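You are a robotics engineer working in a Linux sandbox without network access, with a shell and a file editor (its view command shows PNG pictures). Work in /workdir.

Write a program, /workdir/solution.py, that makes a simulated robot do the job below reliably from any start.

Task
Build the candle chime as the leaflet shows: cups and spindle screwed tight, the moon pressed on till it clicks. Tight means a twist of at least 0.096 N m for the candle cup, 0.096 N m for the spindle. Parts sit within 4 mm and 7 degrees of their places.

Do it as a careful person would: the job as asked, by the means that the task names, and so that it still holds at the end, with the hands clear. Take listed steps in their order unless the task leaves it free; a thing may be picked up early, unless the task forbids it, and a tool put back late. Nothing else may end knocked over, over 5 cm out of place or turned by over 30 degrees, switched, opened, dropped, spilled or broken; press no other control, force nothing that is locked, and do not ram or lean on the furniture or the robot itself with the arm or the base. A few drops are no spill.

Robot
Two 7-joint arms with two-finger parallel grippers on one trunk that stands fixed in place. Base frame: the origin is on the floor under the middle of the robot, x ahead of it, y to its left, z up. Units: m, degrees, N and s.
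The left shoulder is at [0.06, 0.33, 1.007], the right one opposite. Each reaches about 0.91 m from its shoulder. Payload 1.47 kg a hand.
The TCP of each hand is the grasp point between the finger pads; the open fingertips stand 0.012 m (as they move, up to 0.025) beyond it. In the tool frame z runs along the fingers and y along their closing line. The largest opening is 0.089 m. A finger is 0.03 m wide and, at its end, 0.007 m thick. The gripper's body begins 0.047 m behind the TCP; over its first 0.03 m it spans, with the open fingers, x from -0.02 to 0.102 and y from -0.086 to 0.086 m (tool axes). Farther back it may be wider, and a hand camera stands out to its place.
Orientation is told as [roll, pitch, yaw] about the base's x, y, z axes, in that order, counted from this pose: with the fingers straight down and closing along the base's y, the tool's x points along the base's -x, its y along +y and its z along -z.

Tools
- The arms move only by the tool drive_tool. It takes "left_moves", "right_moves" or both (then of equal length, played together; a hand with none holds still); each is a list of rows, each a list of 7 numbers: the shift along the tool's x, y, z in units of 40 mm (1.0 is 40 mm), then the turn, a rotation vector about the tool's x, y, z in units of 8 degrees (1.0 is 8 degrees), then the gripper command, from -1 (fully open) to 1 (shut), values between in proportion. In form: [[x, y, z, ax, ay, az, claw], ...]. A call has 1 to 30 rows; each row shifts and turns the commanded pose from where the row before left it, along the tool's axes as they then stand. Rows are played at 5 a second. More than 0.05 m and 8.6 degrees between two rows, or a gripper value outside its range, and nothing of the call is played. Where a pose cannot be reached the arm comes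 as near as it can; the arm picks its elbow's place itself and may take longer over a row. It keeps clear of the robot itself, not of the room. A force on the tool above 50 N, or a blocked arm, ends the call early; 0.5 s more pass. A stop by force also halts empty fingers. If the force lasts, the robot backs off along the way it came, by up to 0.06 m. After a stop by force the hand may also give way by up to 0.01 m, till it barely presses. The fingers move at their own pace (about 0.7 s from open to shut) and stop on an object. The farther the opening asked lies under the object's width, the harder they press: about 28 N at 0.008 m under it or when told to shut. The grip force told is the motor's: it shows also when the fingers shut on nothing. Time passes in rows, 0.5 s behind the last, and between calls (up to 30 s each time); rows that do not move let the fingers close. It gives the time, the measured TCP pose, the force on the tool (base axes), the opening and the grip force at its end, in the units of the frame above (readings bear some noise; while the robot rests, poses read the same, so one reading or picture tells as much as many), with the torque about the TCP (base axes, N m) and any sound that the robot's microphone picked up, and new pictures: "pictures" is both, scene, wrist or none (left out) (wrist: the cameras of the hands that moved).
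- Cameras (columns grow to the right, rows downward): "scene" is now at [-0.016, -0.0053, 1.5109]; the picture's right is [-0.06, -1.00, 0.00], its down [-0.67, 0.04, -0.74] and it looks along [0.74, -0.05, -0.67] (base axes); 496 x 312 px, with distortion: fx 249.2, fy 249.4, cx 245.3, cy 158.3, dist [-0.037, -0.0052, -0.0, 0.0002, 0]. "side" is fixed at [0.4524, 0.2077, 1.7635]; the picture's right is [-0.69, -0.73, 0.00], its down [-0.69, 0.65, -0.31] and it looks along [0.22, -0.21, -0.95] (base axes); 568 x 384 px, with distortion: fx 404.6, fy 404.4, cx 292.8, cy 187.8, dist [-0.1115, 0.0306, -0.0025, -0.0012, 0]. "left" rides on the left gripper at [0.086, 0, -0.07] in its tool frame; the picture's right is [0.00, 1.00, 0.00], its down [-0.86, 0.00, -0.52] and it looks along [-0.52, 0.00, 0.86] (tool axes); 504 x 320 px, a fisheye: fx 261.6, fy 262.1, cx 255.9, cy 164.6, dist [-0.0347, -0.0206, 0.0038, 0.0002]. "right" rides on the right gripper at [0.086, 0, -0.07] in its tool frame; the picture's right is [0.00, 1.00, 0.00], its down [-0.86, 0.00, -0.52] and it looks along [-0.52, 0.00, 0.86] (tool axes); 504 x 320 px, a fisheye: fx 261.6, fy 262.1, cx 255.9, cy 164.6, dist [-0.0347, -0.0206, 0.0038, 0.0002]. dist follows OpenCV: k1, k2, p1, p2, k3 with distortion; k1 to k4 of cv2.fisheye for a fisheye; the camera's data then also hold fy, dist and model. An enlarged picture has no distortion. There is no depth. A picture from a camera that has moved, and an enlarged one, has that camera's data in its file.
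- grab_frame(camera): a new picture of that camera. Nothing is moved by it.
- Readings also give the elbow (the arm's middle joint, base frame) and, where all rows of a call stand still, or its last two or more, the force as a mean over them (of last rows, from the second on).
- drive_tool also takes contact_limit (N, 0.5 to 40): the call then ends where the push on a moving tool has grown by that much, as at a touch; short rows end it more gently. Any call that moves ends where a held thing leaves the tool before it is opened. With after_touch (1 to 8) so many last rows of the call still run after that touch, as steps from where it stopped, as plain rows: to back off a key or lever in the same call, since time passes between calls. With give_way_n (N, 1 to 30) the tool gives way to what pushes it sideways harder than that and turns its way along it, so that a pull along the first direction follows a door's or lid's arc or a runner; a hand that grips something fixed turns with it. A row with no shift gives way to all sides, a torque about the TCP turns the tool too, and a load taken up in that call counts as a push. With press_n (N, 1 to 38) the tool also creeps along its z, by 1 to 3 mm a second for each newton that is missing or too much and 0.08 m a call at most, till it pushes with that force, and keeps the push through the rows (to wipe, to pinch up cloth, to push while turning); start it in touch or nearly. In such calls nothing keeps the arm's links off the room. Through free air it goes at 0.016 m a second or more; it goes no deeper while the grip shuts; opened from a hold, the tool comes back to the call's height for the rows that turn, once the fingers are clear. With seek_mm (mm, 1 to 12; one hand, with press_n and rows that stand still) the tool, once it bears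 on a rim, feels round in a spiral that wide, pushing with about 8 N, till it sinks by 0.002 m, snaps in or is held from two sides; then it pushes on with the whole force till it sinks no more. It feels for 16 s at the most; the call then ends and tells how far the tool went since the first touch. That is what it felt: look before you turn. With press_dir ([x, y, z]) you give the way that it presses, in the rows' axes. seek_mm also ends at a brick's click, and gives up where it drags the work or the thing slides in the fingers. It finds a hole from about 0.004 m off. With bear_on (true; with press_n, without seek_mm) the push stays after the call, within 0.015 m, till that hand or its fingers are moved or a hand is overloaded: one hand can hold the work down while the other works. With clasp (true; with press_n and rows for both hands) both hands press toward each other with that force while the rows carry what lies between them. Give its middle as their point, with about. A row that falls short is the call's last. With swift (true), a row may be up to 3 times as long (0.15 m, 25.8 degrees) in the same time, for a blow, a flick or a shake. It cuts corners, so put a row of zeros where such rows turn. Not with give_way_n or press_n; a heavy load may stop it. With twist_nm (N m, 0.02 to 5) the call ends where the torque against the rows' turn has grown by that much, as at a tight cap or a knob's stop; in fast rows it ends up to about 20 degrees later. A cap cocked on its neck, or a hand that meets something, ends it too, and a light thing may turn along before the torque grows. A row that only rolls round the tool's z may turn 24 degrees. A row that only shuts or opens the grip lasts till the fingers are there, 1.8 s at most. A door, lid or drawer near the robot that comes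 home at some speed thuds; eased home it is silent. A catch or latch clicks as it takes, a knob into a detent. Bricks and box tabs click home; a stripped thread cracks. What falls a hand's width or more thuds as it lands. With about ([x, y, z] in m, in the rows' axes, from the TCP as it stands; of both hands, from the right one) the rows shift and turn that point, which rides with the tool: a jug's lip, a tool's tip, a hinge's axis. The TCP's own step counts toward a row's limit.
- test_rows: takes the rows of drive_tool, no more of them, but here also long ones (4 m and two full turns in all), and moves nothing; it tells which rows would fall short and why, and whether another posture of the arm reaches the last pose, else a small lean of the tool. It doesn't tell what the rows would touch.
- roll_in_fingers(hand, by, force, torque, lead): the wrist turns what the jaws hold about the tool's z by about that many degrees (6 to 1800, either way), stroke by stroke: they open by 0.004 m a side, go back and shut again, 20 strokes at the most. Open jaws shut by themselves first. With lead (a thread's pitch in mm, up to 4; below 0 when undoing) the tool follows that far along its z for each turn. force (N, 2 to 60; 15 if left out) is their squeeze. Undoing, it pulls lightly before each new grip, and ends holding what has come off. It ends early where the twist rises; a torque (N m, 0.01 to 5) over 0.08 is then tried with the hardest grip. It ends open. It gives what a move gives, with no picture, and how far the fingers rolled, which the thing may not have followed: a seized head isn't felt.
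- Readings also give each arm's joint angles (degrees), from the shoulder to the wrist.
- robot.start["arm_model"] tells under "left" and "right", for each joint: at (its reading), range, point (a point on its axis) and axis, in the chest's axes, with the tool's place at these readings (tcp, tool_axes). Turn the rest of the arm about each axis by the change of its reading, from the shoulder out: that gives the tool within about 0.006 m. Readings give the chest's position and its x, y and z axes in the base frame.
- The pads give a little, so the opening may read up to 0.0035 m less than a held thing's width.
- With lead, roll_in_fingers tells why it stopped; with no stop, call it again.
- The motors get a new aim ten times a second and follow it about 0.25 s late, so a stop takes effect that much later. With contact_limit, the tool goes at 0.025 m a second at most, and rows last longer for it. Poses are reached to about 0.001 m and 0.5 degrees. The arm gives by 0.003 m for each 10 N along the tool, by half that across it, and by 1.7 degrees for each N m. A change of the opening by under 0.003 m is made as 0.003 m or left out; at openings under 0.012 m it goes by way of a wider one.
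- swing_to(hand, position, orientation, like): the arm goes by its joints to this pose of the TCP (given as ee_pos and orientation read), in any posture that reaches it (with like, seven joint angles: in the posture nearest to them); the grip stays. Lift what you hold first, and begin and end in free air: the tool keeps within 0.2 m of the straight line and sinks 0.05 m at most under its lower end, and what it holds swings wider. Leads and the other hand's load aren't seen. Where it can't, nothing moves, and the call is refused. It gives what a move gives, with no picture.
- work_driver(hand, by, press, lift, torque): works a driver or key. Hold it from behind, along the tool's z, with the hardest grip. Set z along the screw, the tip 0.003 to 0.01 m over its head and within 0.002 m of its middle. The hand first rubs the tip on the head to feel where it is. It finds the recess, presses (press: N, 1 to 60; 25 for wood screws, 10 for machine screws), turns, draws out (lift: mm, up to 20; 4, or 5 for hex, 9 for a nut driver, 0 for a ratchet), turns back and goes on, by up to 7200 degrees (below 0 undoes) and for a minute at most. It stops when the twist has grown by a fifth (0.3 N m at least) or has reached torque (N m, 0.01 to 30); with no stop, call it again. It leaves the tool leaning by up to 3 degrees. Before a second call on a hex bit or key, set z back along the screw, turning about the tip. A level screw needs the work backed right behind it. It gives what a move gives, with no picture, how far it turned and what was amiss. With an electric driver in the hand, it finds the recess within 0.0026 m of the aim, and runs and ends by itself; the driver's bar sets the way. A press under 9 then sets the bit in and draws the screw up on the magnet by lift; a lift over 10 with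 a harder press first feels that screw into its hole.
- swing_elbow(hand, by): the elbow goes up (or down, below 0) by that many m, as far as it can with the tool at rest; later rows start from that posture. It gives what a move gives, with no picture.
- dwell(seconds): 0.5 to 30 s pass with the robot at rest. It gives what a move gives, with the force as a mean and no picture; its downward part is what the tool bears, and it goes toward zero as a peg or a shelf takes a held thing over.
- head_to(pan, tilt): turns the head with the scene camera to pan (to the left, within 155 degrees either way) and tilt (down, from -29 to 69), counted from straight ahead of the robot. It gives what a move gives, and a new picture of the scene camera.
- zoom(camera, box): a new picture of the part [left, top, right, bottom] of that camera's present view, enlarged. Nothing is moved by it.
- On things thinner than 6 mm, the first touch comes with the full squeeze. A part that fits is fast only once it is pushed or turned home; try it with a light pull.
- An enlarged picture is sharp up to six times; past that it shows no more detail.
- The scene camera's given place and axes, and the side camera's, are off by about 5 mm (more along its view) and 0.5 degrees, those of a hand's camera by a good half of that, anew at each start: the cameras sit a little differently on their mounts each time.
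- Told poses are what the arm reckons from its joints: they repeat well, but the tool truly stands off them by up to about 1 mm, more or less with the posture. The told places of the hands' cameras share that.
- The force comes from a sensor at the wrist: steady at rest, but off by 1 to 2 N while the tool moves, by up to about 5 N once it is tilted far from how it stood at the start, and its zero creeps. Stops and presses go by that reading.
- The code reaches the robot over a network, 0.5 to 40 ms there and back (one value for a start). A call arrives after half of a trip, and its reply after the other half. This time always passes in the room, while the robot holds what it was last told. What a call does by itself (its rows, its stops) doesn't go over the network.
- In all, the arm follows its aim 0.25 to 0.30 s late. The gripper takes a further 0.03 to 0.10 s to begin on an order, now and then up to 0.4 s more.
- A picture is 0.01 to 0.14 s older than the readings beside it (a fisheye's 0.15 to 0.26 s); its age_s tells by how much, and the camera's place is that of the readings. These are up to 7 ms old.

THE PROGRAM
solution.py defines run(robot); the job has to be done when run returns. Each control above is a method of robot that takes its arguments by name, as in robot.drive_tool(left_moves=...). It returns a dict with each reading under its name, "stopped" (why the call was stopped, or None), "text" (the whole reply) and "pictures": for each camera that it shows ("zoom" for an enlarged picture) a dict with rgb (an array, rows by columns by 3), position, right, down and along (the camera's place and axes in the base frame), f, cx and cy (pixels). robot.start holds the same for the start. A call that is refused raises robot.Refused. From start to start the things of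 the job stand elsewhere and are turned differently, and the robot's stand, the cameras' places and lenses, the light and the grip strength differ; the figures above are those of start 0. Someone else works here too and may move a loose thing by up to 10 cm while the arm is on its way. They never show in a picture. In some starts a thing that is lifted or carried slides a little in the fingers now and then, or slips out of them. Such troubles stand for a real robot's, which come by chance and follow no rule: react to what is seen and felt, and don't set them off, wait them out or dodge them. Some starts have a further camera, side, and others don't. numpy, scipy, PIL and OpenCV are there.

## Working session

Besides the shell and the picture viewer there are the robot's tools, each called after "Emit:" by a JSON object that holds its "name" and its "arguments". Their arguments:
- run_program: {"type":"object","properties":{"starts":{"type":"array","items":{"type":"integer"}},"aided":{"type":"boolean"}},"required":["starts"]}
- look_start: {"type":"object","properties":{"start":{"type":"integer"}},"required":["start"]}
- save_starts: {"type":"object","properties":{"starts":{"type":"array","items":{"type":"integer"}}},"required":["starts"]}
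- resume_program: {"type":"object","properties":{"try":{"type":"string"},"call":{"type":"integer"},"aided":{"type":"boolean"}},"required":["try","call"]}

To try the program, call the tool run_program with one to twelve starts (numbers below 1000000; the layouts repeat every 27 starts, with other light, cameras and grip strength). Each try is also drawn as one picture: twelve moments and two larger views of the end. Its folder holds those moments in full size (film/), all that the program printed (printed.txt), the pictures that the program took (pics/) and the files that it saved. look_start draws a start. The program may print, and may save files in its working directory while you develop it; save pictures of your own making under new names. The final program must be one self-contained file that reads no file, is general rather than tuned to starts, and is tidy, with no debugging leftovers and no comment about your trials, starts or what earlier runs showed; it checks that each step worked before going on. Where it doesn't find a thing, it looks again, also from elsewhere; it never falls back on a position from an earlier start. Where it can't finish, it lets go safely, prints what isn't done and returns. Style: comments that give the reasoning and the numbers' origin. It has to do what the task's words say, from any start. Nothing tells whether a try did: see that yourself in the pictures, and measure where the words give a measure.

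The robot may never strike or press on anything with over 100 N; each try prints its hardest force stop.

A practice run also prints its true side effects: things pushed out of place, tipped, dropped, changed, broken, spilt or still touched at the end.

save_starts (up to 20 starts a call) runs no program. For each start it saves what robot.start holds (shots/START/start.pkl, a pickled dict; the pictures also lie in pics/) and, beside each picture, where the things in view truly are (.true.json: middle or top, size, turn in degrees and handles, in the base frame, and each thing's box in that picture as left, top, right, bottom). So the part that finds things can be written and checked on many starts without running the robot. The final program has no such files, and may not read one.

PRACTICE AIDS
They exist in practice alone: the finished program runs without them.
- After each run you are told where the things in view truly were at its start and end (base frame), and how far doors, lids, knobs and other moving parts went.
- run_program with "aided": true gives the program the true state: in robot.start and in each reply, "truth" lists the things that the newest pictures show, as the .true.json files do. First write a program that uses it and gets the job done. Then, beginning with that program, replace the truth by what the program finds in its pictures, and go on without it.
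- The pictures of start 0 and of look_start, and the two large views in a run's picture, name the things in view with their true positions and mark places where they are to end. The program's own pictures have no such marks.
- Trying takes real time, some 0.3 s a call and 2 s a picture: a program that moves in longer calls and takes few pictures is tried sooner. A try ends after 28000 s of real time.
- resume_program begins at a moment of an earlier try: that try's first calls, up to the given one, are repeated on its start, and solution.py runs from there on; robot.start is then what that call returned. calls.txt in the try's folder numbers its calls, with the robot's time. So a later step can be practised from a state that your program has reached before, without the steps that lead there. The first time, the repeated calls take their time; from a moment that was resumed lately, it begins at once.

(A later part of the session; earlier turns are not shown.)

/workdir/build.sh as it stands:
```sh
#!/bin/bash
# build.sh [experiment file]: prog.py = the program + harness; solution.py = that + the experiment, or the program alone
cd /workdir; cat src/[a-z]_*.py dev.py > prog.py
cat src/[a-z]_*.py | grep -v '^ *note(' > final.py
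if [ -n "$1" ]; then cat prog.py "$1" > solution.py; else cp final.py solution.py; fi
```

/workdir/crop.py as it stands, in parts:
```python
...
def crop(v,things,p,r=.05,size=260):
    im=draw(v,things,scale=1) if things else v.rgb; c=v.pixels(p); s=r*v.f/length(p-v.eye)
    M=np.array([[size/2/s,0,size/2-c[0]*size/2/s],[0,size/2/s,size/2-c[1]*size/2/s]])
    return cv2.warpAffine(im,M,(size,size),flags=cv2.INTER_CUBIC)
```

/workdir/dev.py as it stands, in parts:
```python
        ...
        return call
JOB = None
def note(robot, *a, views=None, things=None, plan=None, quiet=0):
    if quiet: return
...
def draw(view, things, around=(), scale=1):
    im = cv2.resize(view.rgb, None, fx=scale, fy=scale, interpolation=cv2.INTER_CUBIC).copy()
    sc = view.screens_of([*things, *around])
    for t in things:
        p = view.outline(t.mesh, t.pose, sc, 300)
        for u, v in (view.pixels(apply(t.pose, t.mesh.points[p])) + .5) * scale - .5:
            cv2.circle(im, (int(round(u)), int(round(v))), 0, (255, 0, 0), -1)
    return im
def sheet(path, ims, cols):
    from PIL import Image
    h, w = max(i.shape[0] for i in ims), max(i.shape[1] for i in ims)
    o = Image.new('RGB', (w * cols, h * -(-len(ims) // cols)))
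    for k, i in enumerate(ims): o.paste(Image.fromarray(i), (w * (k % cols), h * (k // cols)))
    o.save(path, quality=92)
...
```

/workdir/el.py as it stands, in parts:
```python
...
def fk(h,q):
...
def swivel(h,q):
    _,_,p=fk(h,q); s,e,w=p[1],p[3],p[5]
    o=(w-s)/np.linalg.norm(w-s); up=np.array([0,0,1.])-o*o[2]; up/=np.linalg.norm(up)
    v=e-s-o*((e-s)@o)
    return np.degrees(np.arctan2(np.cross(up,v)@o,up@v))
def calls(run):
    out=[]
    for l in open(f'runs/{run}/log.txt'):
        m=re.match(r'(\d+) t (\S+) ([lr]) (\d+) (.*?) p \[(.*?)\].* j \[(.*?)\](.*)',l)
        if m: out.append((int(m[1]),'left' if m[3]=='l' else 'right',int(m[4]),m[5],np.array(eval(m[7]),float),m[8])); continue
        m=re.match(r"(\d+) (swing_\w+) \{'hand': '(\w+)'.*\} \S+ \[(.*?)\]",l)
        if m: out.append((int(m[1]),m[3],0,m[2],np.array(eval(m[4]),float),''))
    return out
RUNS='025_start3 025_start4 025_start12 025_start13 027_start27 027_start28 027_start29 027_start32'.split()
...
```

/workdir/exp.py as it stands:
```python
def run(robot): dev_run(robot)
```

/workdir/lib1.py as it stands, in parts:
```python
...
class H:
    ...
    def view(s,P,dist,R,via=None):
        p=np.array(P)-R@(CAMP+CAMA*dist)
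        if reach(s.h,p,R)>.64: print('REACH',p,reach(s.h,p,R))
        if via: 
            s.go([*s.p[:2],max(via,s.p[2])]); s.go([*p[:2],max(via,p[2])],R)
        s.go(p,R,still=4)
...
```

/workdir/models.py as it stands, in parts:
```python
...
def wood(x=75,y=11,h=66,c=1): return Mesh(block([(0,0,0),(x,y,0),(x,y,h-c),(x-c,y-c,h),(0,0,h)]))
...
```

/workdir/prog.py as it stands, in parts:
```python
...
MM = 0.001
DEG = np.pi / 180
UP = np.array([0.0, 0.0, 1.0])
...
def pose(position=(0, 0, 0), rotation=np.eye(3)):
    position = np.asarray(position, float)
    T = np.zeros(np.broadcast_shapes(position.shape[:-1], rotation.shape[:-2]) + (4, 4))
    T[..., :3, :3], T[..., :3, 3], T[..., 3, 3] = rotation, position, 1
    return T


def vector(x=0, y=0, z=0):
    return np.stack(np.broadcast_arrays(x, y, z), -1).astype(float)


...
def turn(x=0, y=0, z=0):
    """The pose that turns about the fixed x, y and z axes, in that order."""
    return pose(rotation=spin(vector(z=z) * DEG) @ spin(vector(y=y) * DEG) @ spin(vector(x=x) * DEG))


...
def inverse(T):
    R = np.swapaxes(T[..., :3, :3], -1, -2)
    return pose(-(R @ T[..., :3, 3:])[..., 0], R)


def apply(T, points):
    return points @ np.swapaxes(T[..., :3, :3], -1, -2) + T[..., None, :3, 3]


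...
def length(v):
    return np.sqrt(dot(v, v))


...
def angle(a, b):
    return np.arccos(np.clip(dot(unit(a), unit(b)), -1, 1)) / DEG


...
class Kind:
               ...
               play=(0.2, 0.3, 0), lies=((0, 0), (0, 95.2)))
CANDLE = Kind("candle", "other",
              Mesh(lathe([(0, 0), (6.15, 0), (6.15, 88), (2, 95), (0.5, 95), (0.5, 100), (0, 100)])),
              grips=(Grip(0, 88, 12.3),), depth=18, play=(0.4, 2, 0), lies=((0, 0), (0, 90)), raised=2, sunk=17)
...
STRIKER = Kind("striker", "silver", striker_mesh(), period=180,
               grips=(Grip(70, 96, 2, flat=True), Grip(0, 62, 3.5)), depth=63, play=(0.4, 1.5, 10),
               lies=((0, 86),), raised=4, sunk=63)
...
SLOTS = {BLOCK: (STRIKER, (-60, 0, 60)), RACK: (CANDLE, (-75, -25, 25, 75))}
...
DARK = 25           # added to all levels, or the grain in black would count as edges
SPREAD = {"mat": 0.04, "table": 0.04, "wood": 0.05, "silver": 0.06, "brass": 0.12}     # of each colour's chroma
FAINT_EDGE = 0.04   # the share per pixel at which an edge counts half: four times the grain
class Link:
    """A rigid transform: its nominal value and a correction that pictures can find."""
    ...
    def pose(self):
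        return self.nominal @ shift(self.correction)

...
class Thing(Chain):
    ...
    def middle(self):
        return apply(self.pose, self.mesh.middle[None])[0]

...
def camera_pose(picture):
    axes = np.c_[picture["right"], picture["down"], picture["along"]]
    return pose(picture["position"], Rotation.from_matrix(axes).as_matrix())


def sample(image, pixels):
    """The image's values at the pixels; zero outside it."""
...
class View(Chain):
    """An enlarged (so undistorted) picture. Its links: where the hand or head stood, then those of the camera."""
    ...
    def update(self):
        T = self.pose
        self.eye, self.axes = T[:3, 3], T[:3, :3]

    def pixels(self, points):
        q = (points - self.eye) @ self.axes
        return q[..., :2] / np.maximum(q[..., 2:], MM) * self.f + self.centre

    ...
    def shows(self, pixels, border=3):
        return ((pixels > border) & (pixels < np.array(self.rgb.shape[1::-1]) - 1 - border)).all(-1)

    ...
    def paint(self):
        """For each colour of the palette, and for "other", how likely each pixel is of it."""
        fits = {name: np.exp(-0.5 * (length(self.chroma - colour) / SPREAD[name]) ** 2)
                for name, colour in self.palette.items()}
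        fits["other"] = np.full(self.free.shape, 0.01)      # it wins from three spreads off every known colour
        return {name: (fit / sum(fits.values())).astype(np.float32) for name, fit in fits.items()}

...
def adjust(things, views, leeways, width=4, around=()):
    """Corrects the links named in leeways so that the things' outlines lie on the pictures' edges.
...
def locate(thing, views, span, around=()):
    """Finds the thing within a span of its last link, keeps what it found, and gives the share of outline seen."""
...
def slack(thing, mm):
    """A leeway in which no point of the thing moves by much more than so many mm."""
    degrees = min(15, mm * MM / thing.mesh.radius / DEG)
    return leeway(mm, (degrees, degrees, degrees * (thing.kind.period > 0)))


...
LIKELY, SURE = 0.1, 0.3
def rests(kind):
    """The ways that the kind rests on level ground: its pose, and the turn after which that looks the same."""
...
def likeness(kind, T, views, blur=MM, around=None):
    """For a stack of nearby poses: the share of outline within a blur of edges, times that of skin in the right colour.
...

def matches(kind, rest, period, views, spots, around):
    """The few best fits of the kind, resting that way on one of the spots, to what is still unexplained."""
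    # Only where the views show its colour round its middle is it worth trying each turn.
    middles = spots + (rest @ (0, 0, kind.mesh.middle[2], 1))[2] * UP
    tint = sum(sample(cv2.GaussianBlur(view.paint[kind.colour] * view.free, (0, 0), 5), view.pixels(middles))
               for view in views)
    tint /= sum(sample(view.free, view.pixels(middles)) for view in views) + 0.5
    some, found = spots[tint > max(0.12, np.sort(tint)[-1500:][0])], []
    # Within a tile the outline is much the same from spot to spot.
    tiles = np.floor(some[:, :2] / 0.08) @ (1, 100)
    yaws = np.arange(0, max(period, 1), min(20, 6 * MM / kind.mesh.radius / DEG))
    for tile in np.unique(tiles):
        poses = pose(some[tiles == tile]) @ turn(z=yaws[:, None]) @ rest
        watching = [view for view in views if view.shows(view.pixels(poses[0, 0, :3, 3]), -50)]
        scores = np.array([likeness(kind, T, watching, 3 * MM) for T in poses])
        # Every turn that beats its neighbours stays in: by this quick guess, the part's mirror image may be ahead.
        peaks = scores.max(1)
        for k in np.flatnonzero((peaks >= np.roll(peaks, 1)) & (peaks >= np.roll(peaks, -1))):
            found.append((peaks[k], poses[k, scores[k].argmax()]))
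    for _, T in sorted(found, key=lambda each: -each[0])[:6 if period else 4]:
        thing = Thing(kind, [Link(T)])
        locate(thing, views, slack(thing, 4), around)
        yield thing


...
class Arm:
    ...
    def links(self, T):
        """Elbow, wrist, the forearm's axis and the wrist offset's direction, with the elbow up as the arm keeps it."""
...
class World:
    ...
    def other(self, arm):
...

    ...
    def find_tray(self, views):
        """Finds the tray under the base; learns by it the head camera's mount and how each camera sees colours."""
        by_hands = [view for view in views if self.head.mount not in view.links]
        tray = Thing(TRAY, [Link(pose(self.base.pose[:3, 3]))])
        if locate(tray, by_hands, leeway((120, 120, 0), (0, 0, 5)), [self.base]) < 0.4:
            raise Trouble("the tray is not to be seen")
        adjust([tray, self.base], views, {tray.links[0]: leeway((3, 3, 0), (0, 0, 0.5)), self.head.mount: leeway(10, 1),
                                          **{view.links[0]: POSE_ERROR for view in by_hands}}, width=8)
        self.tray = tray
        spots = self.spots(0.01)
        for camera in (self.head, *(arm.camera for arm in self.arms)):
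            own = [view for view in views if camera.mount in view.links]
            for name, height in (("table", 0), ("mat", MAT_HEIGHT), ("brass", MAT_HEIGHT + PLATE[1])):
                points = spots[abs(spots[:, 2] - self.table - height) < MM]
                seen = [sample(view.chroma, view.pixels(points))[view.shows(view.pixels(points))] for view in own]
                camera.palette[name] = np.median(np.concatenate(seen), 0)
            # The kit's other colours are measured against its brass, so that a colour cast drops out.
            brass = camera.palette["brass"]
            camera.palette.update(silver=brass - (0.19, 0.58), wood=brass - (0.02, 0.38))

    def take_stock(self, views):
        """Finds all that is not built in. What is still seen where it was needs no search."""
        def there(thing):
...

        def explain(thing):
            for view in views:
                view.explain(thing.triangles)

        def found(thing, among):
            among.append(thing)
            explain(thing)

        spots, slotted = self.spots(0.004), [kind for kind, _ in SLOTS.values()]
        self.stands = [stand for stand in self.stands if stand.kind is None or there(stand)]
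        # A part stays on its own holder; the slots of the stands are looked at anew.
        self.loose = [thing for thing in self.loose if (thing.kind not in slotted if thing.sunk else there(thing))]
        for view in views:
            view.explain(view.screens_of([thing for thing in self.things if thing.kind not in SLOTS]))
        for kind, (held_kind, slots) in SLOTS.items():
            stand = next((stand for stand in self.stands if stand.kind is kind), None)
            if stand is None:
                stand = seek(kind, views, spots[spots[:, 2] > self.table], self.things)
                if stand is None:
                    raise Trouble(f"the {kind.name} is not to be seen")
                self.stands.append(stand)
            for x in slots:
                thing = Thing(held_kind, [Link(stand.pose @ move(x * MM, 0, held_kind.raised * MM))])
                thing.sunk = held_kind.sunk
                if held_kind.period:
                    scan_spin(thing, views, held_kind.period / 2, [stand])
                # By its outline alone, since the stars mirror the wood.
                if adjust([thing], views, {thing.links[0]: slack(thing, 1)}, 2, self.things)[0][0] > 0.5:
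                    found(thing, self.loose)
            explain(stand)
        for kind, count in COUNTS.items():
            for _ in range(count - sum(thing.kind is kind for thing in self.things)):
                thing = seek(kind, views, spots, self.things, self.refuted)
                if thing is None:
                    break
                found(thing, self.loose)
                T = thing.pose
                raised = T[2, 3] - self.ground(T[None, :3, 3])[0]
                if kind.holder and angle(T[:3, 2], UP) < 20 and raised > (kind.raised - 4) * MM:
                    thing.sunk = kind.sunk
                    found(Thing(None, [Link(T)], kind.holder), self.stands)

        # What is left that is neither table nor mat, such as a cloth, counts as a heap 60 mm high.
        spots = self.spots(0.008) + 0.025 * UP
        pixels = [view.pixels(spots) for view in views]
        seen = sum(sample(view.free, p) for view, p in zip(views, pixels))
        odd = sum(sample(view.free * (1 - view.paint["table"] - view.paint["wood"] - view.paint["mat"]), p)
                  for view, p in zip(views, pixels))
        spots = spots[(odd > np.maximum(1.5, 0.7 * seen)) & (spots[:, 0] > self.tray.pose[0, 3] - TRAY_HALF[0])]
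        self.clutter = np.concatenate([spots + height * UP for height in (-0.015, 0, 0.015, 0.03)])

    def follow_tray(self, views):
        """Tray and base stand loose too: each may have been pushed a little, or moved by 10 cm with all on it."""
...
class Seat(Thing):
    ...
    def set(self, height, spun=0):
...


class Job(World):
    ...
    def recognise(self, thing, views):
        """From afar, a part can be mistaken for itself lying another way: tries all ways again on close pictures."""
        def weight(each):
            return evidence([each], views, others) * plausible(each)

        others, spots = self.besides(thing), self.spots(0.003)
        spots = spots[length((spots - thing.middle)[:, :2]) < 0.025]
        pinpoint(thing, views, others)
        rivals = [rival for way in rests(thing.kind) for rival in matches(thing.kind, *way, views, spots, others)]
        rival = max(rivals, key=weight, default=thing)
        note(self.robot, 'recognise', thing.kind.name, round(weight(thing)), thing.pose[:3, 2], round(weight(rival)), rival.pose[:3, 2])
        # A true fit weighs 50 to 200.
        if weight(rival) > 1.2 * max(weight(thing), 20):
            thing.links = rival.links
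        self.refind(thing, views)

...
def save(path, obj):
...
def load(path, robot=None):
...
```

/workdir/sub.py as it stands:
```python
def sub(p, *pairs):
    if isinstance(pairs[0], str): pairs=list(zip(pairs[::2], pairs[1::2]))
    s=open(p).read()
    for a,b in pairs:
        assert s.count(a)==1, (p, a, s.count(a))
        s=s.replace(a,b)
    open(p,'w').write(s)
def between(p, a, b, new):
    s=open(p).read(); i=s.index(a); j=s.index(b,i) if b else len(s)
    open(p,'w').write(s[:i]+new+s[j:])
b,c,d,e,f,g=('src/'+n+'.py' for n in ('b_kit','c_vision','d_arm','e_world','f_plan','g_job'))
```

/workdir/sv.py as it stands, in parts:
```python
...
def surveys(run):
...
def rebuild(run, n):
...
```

View /workdir/o.png

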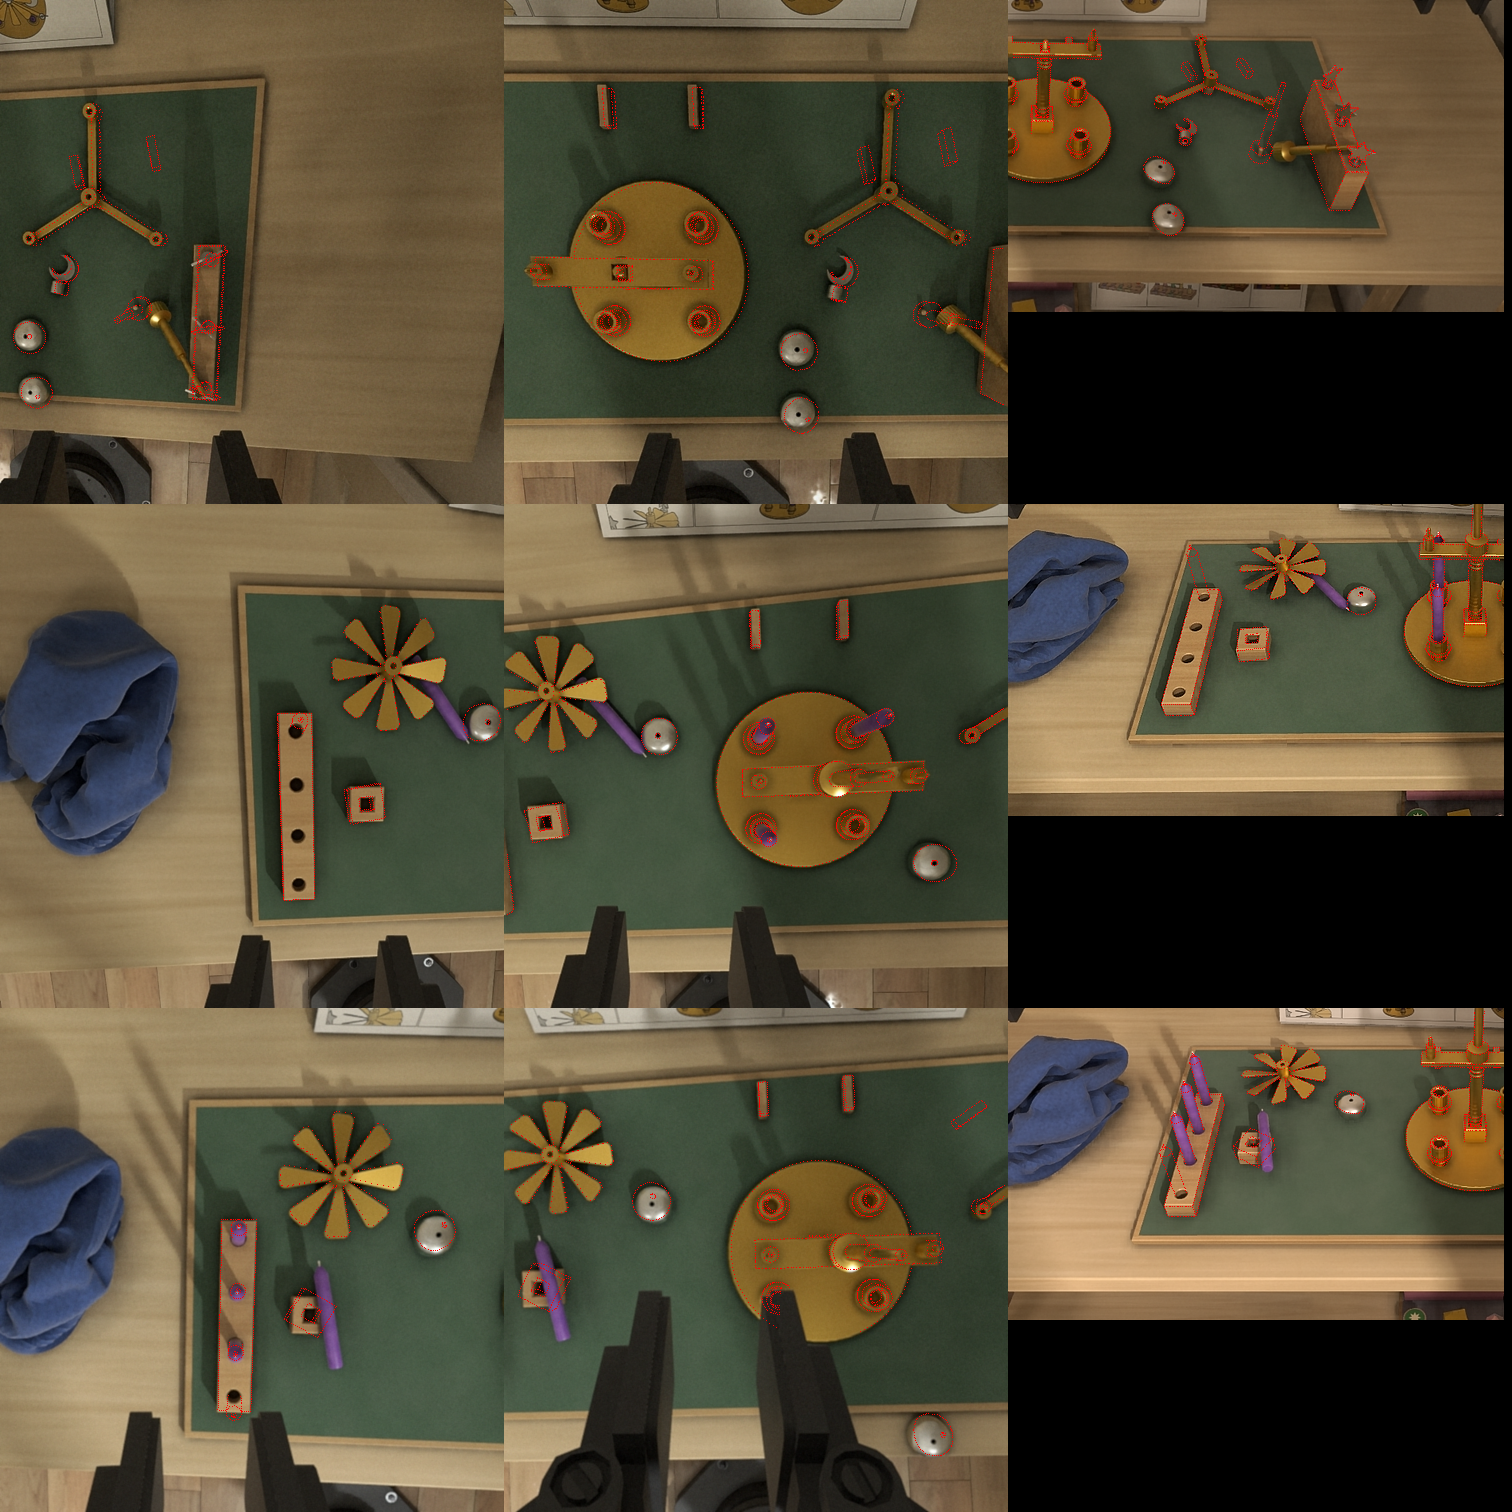

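```bash
cd /workdir; ls shots; python3 - <<'EOF'
from PIL import Image
import glob
fs=sorted(glob.glob('shots/*/pics/000_scene.png'),key=lambda p:int(p.split('/')[1]))+sorted(glob.glob('runs/0[23]*/pics/006_scene.png'))[-16:]
o=Image.new('RGB',(5*400,200*((len(fs)+4)//5)))
for k,f in enumerate(fs):
    i=Image.open(f).crop((100,60,400,210)).resize((400,200)); o.paste(i,(k%5*400,k//5*200))
o.save('o.png'); print(len(fs))
EOF
```

```text
0
1
10
11
12
13
2
3
4
5
6
7
8
9
30
```

View /workdir/o.png

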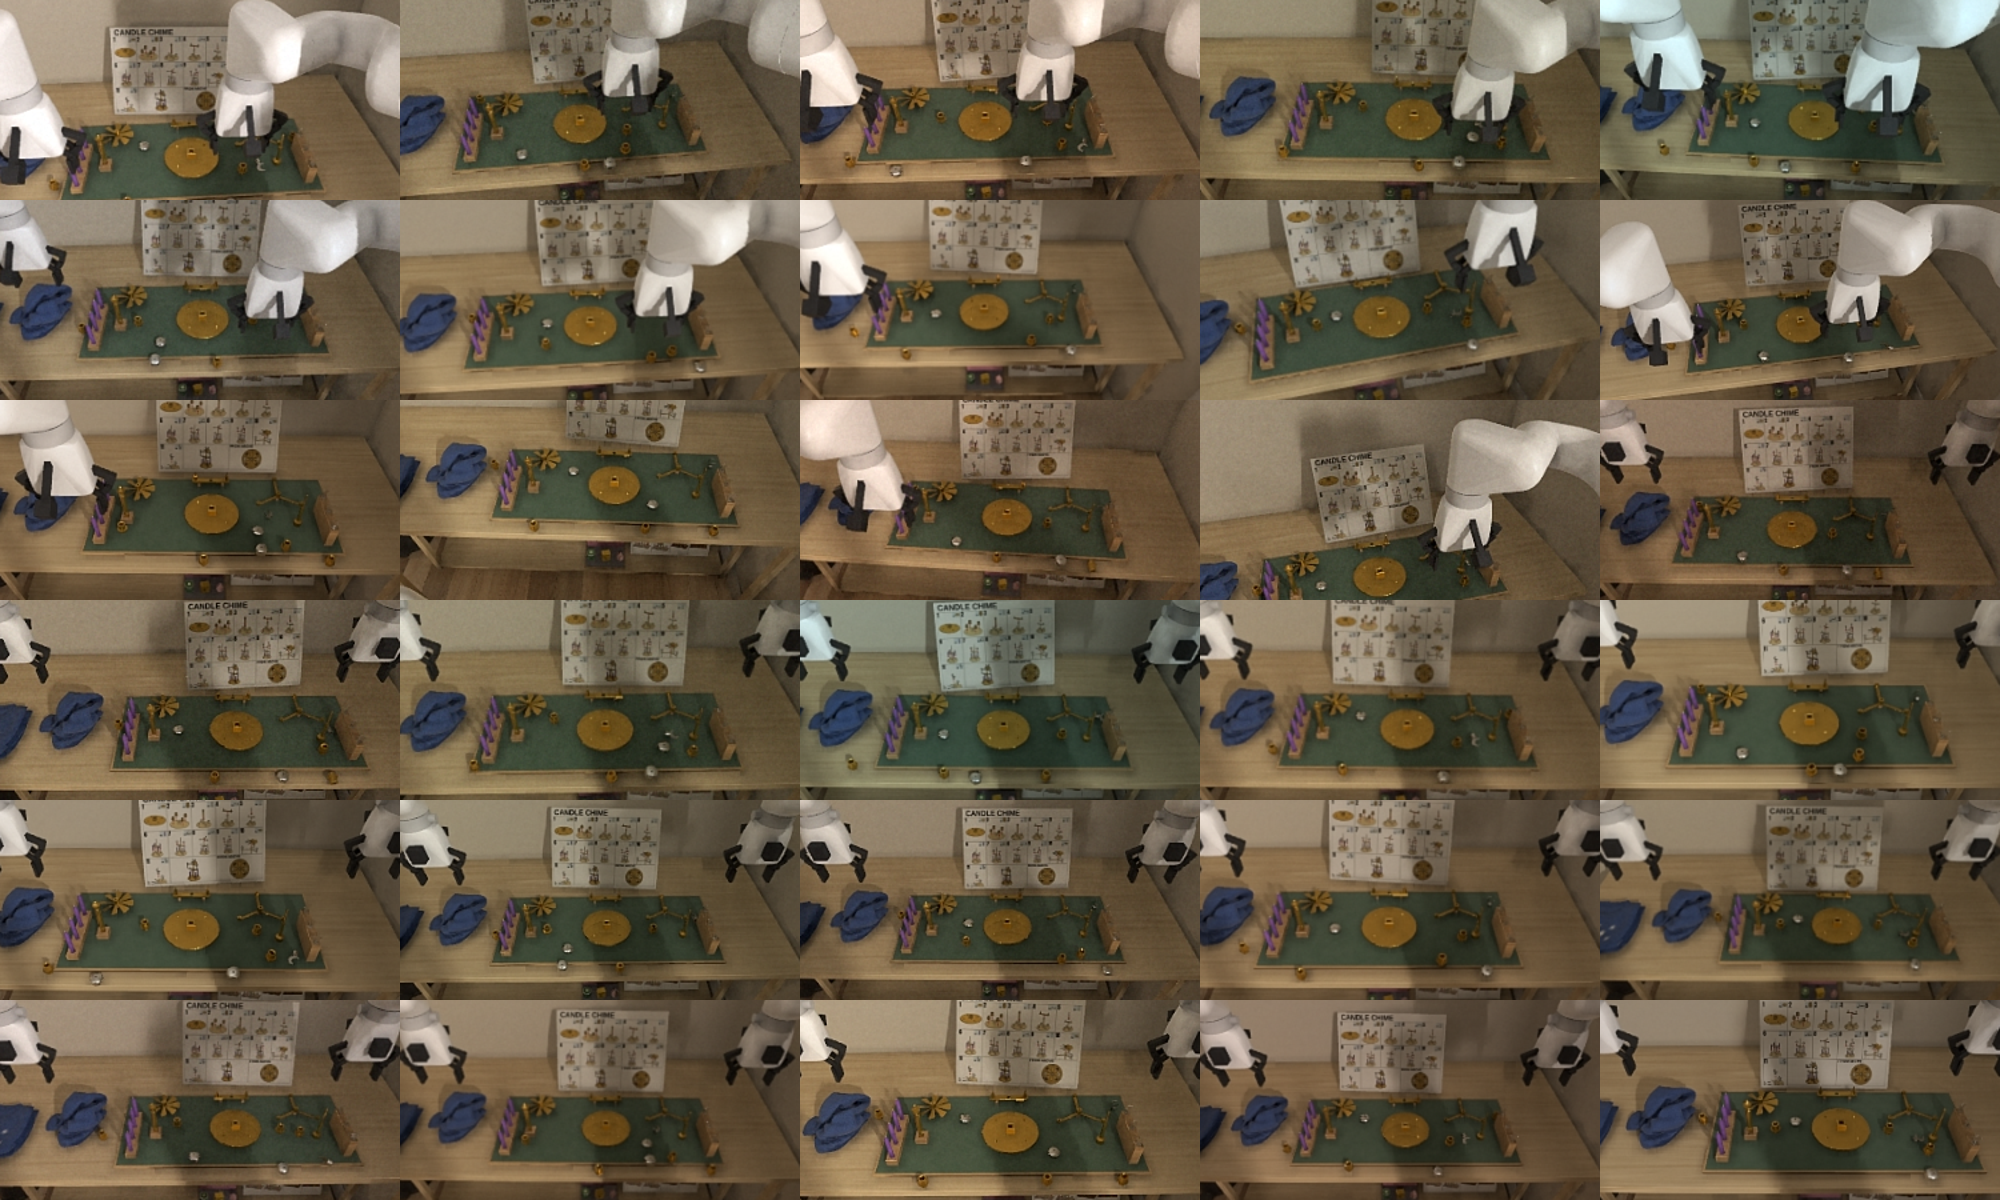

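```bash
cd /workdir; cat > u2.py <<'EOF'
from sv import *
for run in ('031_start37','031_start38','031_start54','031_start62','030_start33','030_start34','030_start35','030_start36','027_start27','027_start28'):
    try: n=min(surveys(run))
    except AssertionError as e: print(run,e); continue
    import glob
    f=sorted(glob.glob(f'runs/{run}/m*.pk'))[0]
    job,views=rebuild(run,n) if False else (None,None)
    import sv
    job=load(f)[0]; prog.JOB=job
    out=[]
    for name,p in [surveys(run)[n][k] for k in (0,3)]:
        pic=json.load(open(p)); pic['rgb']=np.array(Image.open(p[:-4]+'png').convert('RGB'))
        cam=job.head if name=='scene' else job.arms[0].camera
        stand=job.head_stand if name=='scene' else camera_pose(pic)@inverse(cam.links[1].nominal)
        v=View(pic,[Link(stand),*cam.links],np.zeros((0,3,3)),cam.palette)
        pts=np.concatenate([apply(t.pose,vector(0,0,np.linspace(.03,.085,30))) for t in job.loose if t.kind is CANDLE])
        c=sample(v.chroma,v.pixels(pts))
        out.append(((np.median(c,0)-cam.palette['brass']).round(2), np.percentile(length(c-np.median(c,0)),[50,85]).round(2),(cam.palette['mat']-cam.palette['brass']).round(2)))
    print(run,*out)
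EOF
python3 u2.py
```

```text
031_start37 (array([ 0.1 , -1.18], dtype=float32), array([0.01, 0.02]), array([-0.35, -0.51], dtype=float32)) (array([ 0.09, -1.02], dtype=float32), array([0.08, 0.14]), array([-0.36, -0.45], dtype=float32))
031_start38 (array([ 0.1 , -1.19], dtype=float32), array([0.01, 0.02]), array([-0.35, -0.51], dtype=float32)) (array([ 0.08, -1.03], dtype=float32), array([0.04, 0.12]), array([-0.37, -0.46], dtype=float32))
031_start54 (array([ 0.11, -1.19], dtype=float32), array([0.01, 0.02]), array([-0.35, -0.51], dtype=float32)) (array([ 0.08, -0.99], dtype=float32), array([0.09, 0.18]), array([-0.37, -0.47], dtype=float32))
031_start62 (array([ 0.11, -1.17], dtype=float32), array([0.01, 0.02]), array([-0.34, -0.49], dtype=float32)) (array([ 0.09, -1.04], dtype=float32), array([0.07, 0.12]), array([-0.36, -0.45], dtype=float32))
030_start33 (array([ 0.1 , -1.18], dtype=float32), array([0.01, 0.02]), array([-0.35, -0.5 ], dtype=float32)) (array([ 0.09, -1.05], dtype=float32), array([0.07, 0.12]), array([-0.37, -0.47], dtype=float32))
030_start34 (array([ 0.1 , -1.17], dtype=float32), array([0.01, 0.02]), array([-0.35, -0.5 ], dtype=float32)) (array([ 0.09, -1.04], dtype=float32), array([0.05, 0.11]), array([-0.37, -0.46], dtype=float32))
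030_start35 (array([ 0.11, -1.18], dtype=float32), array([0.01, 0.02]), array([-0.34, -0.5 ], dtype=float32)) (array([ 0.09, -1.03], dtype=float32), array([0.06, 0.11]), array([-0.36, -0.45], dtype=float32))
030_start36 (array([ 0.11, -1.2 ], dtype=float32), array([0.01, 0.02]), array([-0.35, -0.51], dtype=float32)) (array([ 0.09, -1.06], dtype=float32), array([0.04, 0.1 ]), array([-0.37, -0.46], dtype=float32))
027_start27 (array([ 0.11, -1.19], dtype=float32), array([0.01, 0.03]), array([-0.35, -0.51], dtype=float32)) (array([ 0.08, -1.02], dtype=float32), array([0.06, 0.15]), array([-0.37, -0.46], dtype=float32))
027_start28 (array([ 0.1 , -1.19], dtype=float32), array([0.01, 0.02]), array([-0.35, -0.51], dtype=float32)) (array([ 0.08, -1.01], dtype=float32), array([0.09, 0.18]), array([-0.37, -0.46], dtype=float32))
```

```bash
cd /workdir; cp -r src src_v8; python3 - <<'EOF'
from sub import *
sub(c, '''SPREAD = {"mat": 0.04, "table": 0.04, "wood": 0.05, "silver": 0.06, "brass": 0.12}     # of each colour's chroma''',
'''SPREAD = {"mat": 0.04, "table": 0.04, "wood": 0.05, "silver": 0.06, "wax": 0.09, "brass": 0.12}     # of each chroma''')
sub(b, '''CANDLE = Kind("candle", "other",''', '''CANDLE = Kind("candle", "wax",''')
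sub(e, '''camera.palette.update(silver=brass - (0.19, 0.58), wood=brass - (0.02, 0.38))''',
 '''camera.palette.update(silver=brass - (0.19, 0.58), wood=brass - (0.02, 0.38), wax=brass - (-0.1, 1.11))''')
between(c, 'def matches(', None, '''def tinted(kind, views, points, most):
    """Marks the points, so many at most, that the views show best in the kind's colour and still unexplained."""
    pixels = [view.pixels(points) for view in views]
    tints = [cv2.GaussianBlur(view.paint[kind.colour] * view.free, (0, 0), 5) for view in views]
    tint = sum(map(sample, tints, pixels)) / (sum(sample(view.free, p) for view, p in zip(views, pixels)) + 0.5)
    return tint >= max(0.12, np.sort(tint)[-most:].min(initial=1))


def stride(kind):
    """The step between the turns that are tried: it moves the part's ends by 6 mm, twice the blur of a guess."""
    return min(20, 6 * MM / kind.mesh.radius / DEG)


def matches(kind, ways, views, spots, around):
    """The few best fits of the kind, resting in one of the ways on one of the spots, to what is still unexplained."""
    found = []
    for rest, period in ways:
        # Only where the views show its colour round its middle is it worth trying each turn.
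        some = spots[tinted(kind, views, spots + apply(rest, kind.mesh.middle[None] * UP) * UP, 1500)]
        # Within a tile the outline is much the same from spot to spot.
        tiles, yaws = np.floor(some[:, :2] / 0.08) @ (1, 100), np.arange(0, max(period, 1), stride(kind))
        for tile in np.unique(tiles):
            poses = pose(some[tiles == tile]) @ turn(z=yaws[:, None]) @ rest
            watching = [view for view in views if view.shows(view.pixels(poses[0, 0, :3, 3]), -50)]
            scores = np.array([likeness(kind, T, watching, 3 * MM) for T in poses])
            # Every turn that beats its neighbours stays in: by this quick guess, the part's mirror image may be ahead.
            peaks = scores.max(1)
            for k in np.flatnonzero((peaks >= np.roll(peaks, 1)) & (peaks >= np.roll(peaks, -1))):
                found.append((peaks[k], poses[k, scores[k].argmax()]))
    for _, T in sorted(found, key=lambda each: -each[0])[:5 + len(ways) // 2]:
        thing = Thing(kind, [Link(T)])
        locate(thing, views, slack(thing, 4), around)
        yield thing


def tumbled(kind, views, spots, around):
    """Fits of the kind at any tilt and up to 80 mm high: a fallen part may lean on another thing or lie on it."""
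    spots = (spots[:, None] + np.outer(np.arange(0.004, 0.08, 0.004), UP)).reshape(-1, 3)
    ways = [(turn(x=tilt) @ turn(z=spun) @ pose(-kind.mesh.middle), 360)
            for tilt in np.arange(10, 175, max(10, stride(kind))) for spun in range(0, max(kind.period, 1), 90)]
    return matches(kind, ways, views, spots[tinted(kind, views, spots, 400)], around)


def plausible(thing):
    """A match counts less upside down: that is rare, and it hides the part's features, so it fits too easily."""
    return 0.8 if thing.pose[2, 2] < -0.8 else 1


def seek(kind, views, spots, around, refuted=(), fallen=False):
    """The likeliest thing of this kind on the spots that is still unexplained; None if none is likely.

    A match counts less where a closer look has refuted one before. Once one is sure, no other rest is tried.
    """
    searches = [(matches, [way]) for way in rests(kind)] + [(tumbled,)] * fallen
    best, most = None, LIKELY
    for method, *ways in searches:
        for thing in method(kind, *ways, views, spots, around):
            score = likeness(kind, thing.pose[None], views, around=around)[0] * plausible(thing)
            score *= 0.7 ** sum(other.kind is kind and length(other.middle - thing.middle) < 0.01 for other in refuted)
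            if score > most:
                best, most = thing, score
        note(None, quiet=not DEBUG_SEEK, *('seek', kind.name, method.__name__, round(most, 2), best and best.middle / MM, best and best.pose[:3, 2]))
        if most > SURE:
            break
    return best
''')
sub(g, 'for rival in matches(thing.kind, *way, views, spots, others)]', 'for rival in matches(thing.kind, [way], views, spots, others)]')
sub(e, '''        spots, slotted = self.spots(0.004), [kind for kind, _ in SLOTS.values()]
''', '''        spots, slotted, first = self.spots(0.004), [kind for kind, _ in SLOTS.values()], not self.stands
''', '''                # By its outline alone, since the stars mirror the wood.
                if adjust([thing], views, {thing.links[0]: slack(thing, 1)}, 2, self.things)[0][0] > 0.5:
''', '''                # A star goes by its outline alone, since it mirrors the wood.
                share = adjust([thing], views, {thing.links[0]: slack(thing, 1)}, 2, self.things)[0][0]
                if share > 0.5 and (held_kind is STRIKER or there(thing)):
''', '''self.things, self.refuted)''', '''self.things, self.refuted, fallen=not first)''',
'''                if kind.holder and angle(T[:3, 2], UP) < 20 and raised > (kind.raised - 4) * MM:
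                    thing.sunk = kind.sunk
                    found(Thing(None, [Link(T)], kind.holder), self.stands)
''', '''                if kind.holder and angle(T[:3, 2], UP) < 20 and raised > (kind.raised - 4) * MM:
                    thing.sunk = kind.sunk
                    if not any(stand.mesh is kind.holder for stand in self.stands):
                        found(Thing(None, [Link(T)], kind.holder), self.stands)
''')
sub('dev.py', "JOB = None\n", "JOB = None; DEBUG_SEEK = False\n")
EOF
./build.sh exp.py; cat > u3.py <<'EOF'
from sv import *
import time
prog.DEBUG_SEEK=True
run,n,name=sys.argv[1],int(sys.argv[2]),sys.argv[3]
job,views=rebuild(run,n); kind=getattr(prog,name)
for cam in (job.head,*(a.camera for a in job.arms)): cam.palette['wax']=cam.palette['brass']-(-0.1,1.11)
ck=sorted(glob.glob(f'runs/{run}/m*.pk')); f=[p for p in ck if int(p[-7:-3])<n][-1]
held=load(f)[2][0]
job.loose=[t for t in job.loose if t.kind is not kind or kind in (CANDLE,STRIKER)]
t=time.time(); job.follow_tray(views); job.take_stock(views); print('time',time.time()-t)
print([(t.kind.name,(t.middle/MM).round(),t.pose[:3,2].round(2),t.sunk) for t in job.loose if t.kind is kind])
sheet(f'o_{run[-2:]}.png',[draw(v,[t for t in job.loose if t.kind is kind],job.things) for v in views[3:]],4)
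EOF
(python3 u3.py 031_start37 532 SPINDLE > o1.txt 2>&1 &  python3 u3.py 031_start54 691 CANDLE > o2.txt 2>&1; wait); python3 u3.py 031_start38 905 CANDLE; cat o1.txt o2.txt
```

```text
## seek candle matches 0.1 None None
## seek candle matches 0.27 [784.44 157.95 752.83] [ 0.8   0.6  -0.06]
## seek candle tumbled 0.27 [784.44 157.95 752.83] [ 0.8   0.6  -0.06]
time 30.457648277282715
[('candle', array([784., 158., 753.]), array([ 0.8 ,  0.6 , -0.06]), 0)]
## seek spindle matches 0.1 None None
## seek spindle matches 0.1 None None
## seek spindle tumbled 0.18 [ 617.89 -345.17  799.15] [-0.54 -0.44  0.72]
## seek striker matches 0.1 None None
## seek striker tumbled 0.21 [876.68 -87.01 816.22] [ 0.07 -0.98 -0.19]
time 115.82075881958008
[('spindle', array([ 618., -345.,  799.]), array([-0.54, -0.44,  0.72]), 0)]
## seek candle matches 0.1 None None
## seek candle matches 0.1 None None
## seek candle tumbled 0.17 [667.19 207.47 776.43] [ 0.98  0.21 -0.  ]
time 32.10836458206177
[('candle', array([637., 291., 801.]), array([0., 0., 1.]), 17), ('candle', array([686., 291., 801.]), array([-0.01,  0.  ,  1.  ]), 17), ('candle', array([736., 291., 800.]), array([-0.01, -0.  ,  1.  ]), 17), ('candle', array([667., 207., 776.]), array([ 0.98,  0.21, -0.  ]), 0)]
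```

```bash
cd /workdir; cat > u4.py <<'EOF'
from el import *
import glob
rows=[]
for run in RUNS+['030_start33','030_start34','030_start35','030_start36','031_start37','031_start38','031_start54','031_start62']:
    for n,h,r,opt,q,txt in calls(run):
        E,J,p=fk(h,q); w=p[5]; fl=E[:3,3]-0.247*E[:3,2]
        seg=np.r_[p[3]+np.linspace(0,1,10)[:,None]*(w-p[3]),fl[None]]
        d=np.hypot(seg[:,0],seg[:,1]).min()
        rows.append((d,run,n,h,w.round(2),fl.round(2),round(swivel(h,q))))
rows.sort(key=lambda r:r[0]); seen=set()
for r in rows:
    k=(r[1],r[2]//8,r[3])
    if k in seen or r[0]>0.27: continue
    seen.add(k); print('%.3f'%r[0],*r[1:])
print(len(rows))
EOF
python3 u4.py | head -50; grep -h "## align" runs/02[57]*/log.txt runs/030*/log.txt | awk '{printf "%s:%s ", $3, $4}'
```

```text
0.041 025_start13 509 left [ 0.32 -0.11  0.88] [ 0.31 -0.18  0.86] 82
0.079 025_start3 585 left [ 0.29 -0.09  0.97] [ 0.27 -0.16  0.95] 42
0.088 031_start62 300 left [ 0.08 -0.08  1.01] [ 0.07 -0.11  0.95] -11
0.090 025_start3 811 left [0.43 0.02 1.08] [ 0.44 -0.05  1.07] 84
0.095 027_start27 1128 left [0.44 0.03 1.07] [ 0.44 -0.05  1.07] 84
0.108 030_start34 228 right [0.21 0.13 0.94] [0.19 0.17 0.88] -18
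0.110 027_start28 519 right [0.35 0.06 0.93] [0.35 0.11 0.88] -39
0.110 031_start62 759 right [0.29 0.14 0.95] [0.28 0.2  0.9 ] -29
0.119 025_start12 248 left [ 0.22 -0.21  0.93] [ 0.21 -0.27  0.89] 13
0.120 027_start28 1018 left [ 0.43 -0.01  1.14] [ 0.44 -0.05  1.07] 60
0.124 030_start34 232 right [0.27 0.13 0.92] [0.25 0.18 0.86] -21
0.125 025_start13 907 left [ 0.44 -0.07  1.11] [ 0.44 -0.14  1.07] 67
0.129 027_start27 713 right [ 0.45 -0.03  0.97] [0.51 0.02 0.96] -63
0.131 027_start27 1071 right [0.37 0.06 1.  ] [0.34 0.12 0.96] -37
0.133 031_start62 262 left [ 0.13 -0.08  1.01] [ 0.1  -0.13  0.96] -10
0.133 030_start35 601 left [ 0.13 -0.02  0.92] [ 0.13 -0.04  0.85] -23
0.134 031_start62 285 left [ 0.08 -0.11  0.99] [ 0.07 -0.17  0.96] -94
0.136 031_start62 762 right [0.27 0.19 0.89] [0.27 0.24 0.83] -16
0.138 031_start37 774 right [0.34 0.09 1.07] [0.32 0.16 1.03] -30
0.139 031_start62 288 left [ 0.09 -0.11  0.99] [ 0.07 -0.18  0.95] -94
0.141 030_start35 561 right [0.28 0.18 0.89] [0.28 0.23 0.83] -16
0.142 030_start35 559 right [0.28 0.18 0.89] [0.28 0.23 0.83] -16
0.144 027_start27 1150 left [ 0.24 -0.04  1.07] [ 0.23 -0.09  1.01] 22
0.147 025_start3 592 left [ 0.29 -0.11  0.96] [ 0.26 -0.16  0.91] 17
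0.153 030_start33 869 left [0.44 0.06 1.14] [ 0.44 -0.01  1.16] 45
0.155 027_start29 790 left [ 0.36 -0.14  0.95] [ 0.32 -0.16  0.89] 27
0.156 031_start37 779 right [0.3  0.15 0.96] [0.29 0.2  0.9 ] -15
0.156 031_start38 290 left [0.41 0.07 1.03] [0.39 0.01 1.  ] 38
0.156 031_start62 1025 left [ 0.38 -0.11  0.96] [ 0.38 -0.15  0.9 ] 31
0.158 031_start62 770 right [0.32 0.18 0.91] [0.32 0.23 0.85] -19
0.167 025_start13 914 left [ 0.24 -0.1   1.05] [ 0.24 -0.15  0.99] 5
0.167 031_start37 837 right [0.34 0.09 0.95] [0.33 0.14 0.89] -20
0.168 031_start62 365 left [ 0.4  -0.06  0.98] [ 0.42 -0.13  0.96] 30
0.168 025_start12 486 left [0.42 0.13 0.92] [0.44 0.09 0.86] 46
0.168 030_start34 682 left [ 0.31 -0.17  0.98] [ 0.29 -0.24  0.97] 11
0.171 031_start62 1449 left [ 0.38 -0.11  0.99] [ 0.34 -0.14  0.93] 24
0.179 030_start35 1011 left [ 0.4  -0.    1.08] [ 0.43 -0.06  1.1 ] 27
0.180 031_start62 1489 left [ 0.43 -0.07  1.2 ] [ 0.42 -0.15  1.2 ] 36
0.182 031_start62 798 right [0.34 0.13 0.99] [0.35 0.19 0.95] -13
0.183 027_start27 742 right [ 0.43 -0.04  0.99] [0.45 0.01 0.94] -33
0.185 031_start38 642 right [0.38 0.08 0.97] [0.41 0.12 0.91] -20
0.186 030_start36 979 left [ 0.24 -0.08  1.04] [ 0.24 -0.12  0.98] 2
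0.187 025_start13 527 left [ 0.33 -0.14  0.92] [ 0.32 -0.18  0.86] 11
0.188 031_start62 984 left [ 0.42 -0.1   1.06] [ 0.45 -0.17  1.09] 26
0.189 025_start13 299 left [0.46 0.07 1.07] [0.53 0.04 1.1 ] 37
0.192 031_start54 328 left [ 0.26 -0.18  0.91] [ 0.28 -0.22  0.85] -5
0.192 027_start32 363 right [ 0.43 -0.18  0.99] [ 0.45 -0.11  0.96] -38
0.192 031_start62 471 left [0.44 0.1  1.04] [0.46 0.02 1.04] 33
0.193 030_start36 646 left [ 0.39 -0.04  1.02] [ 0.42 -0.11  1.01] 20
0.194 031_start54 576 right [0.44 0.07 0.98] [0.47 0.11 0.93] -29
55.4: -0.1: -0.3: 0.2: 0.1: 0.1: -28.6: -1.8: 55.4: 0.3: -0.3: -0.4: -0.1: -0.2: -0.1: 53.4: 0.7: 2.8: 1.9: 1.3: -1.1: -0.0: 53.3: 0.9: 3.5: 0.2: 2.2: 0.3: -28.6: -0.2: 1:55.8 2:55.7 1:-0.8 1:-1.7 1:-0.3 1:0.4 1:-1.2 1:85.8 2:86.2 1:2.9 1:-0.1 1:-0.2 1:0.5 1:-0.0 1:-2.4 1:53.7 2:53.9 1:7.2 2:6.9 1:11.0 2:10.7 1:-1.8 2:-1.8 1:21.7 2:22.3 1:17.4 2:17.0 1:15.6 2:15.8 1:3.2 2:3.1 1:0.5 1:-19.1 2:-8.1 1:-1.0 1:-3.1 1:0.1 1:-0.7 1:57.7 2:57.8 1:2.2 1:0.4 1:-0.4 1:-15.1 2:3.9 1:53.8 2:-34.9 1:18.3 2:31.8 1:-0.6 1:3.5 1:55.0 2:54.9 1:0.2 1:5.5 2:1.1 1:1.7 1:0.9 1:-0.3 1:-0.3 1:-0.1 1:-0.0 1:1.2 1:1.2 1:0.6 1:54.8 2:55.2 1:0.0 1:0.2 1:0.7 1:1.2 1:-0.5 1:-1.0 1:-0.8 1:-0.4 1:1.5 1:0.9 1:-0.1 1:54.6 2:54.1 1:0.6 1:1.0 1:3.1 1:2.5 1:-1.0 1:57.8 2:57.9 1:2.9 1:0.5 1:0.9 1:2.2 1:1.4 1:-2.0 1:55.5 2:54.9 1:-0.6 1:0.4 1:0.7 1:0.4 1:0.4 1:57.7 2:57.4 1:3.0 1:0.0 1:-5.3 1:1.1 1:0.9 1:1.5 1:54.6 2:54.6 1:9.3 2:9.3 1:17.4 2:17.2 1:-0.6 1:-8.3 2:-6.8 1:0.9 1:-3.1 1:-7.1 2:-7.4 1:0.7 1:0.1 1:91.4 2:91.7 1:0.2 1:1.5 1:0.8 1:-1.9 1:-0.3 1:-0.4 Traceback (most recent call last):
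  File "/workdir/u4.py", line 14, in <module>
    seen.add(k); print('%.3f'%r[0],*r[1:])
                 ~~~~~^^^^^^^^^^^^^^^^^^^^
BrokenPipeError: [Errno 32] Broken pipe
```

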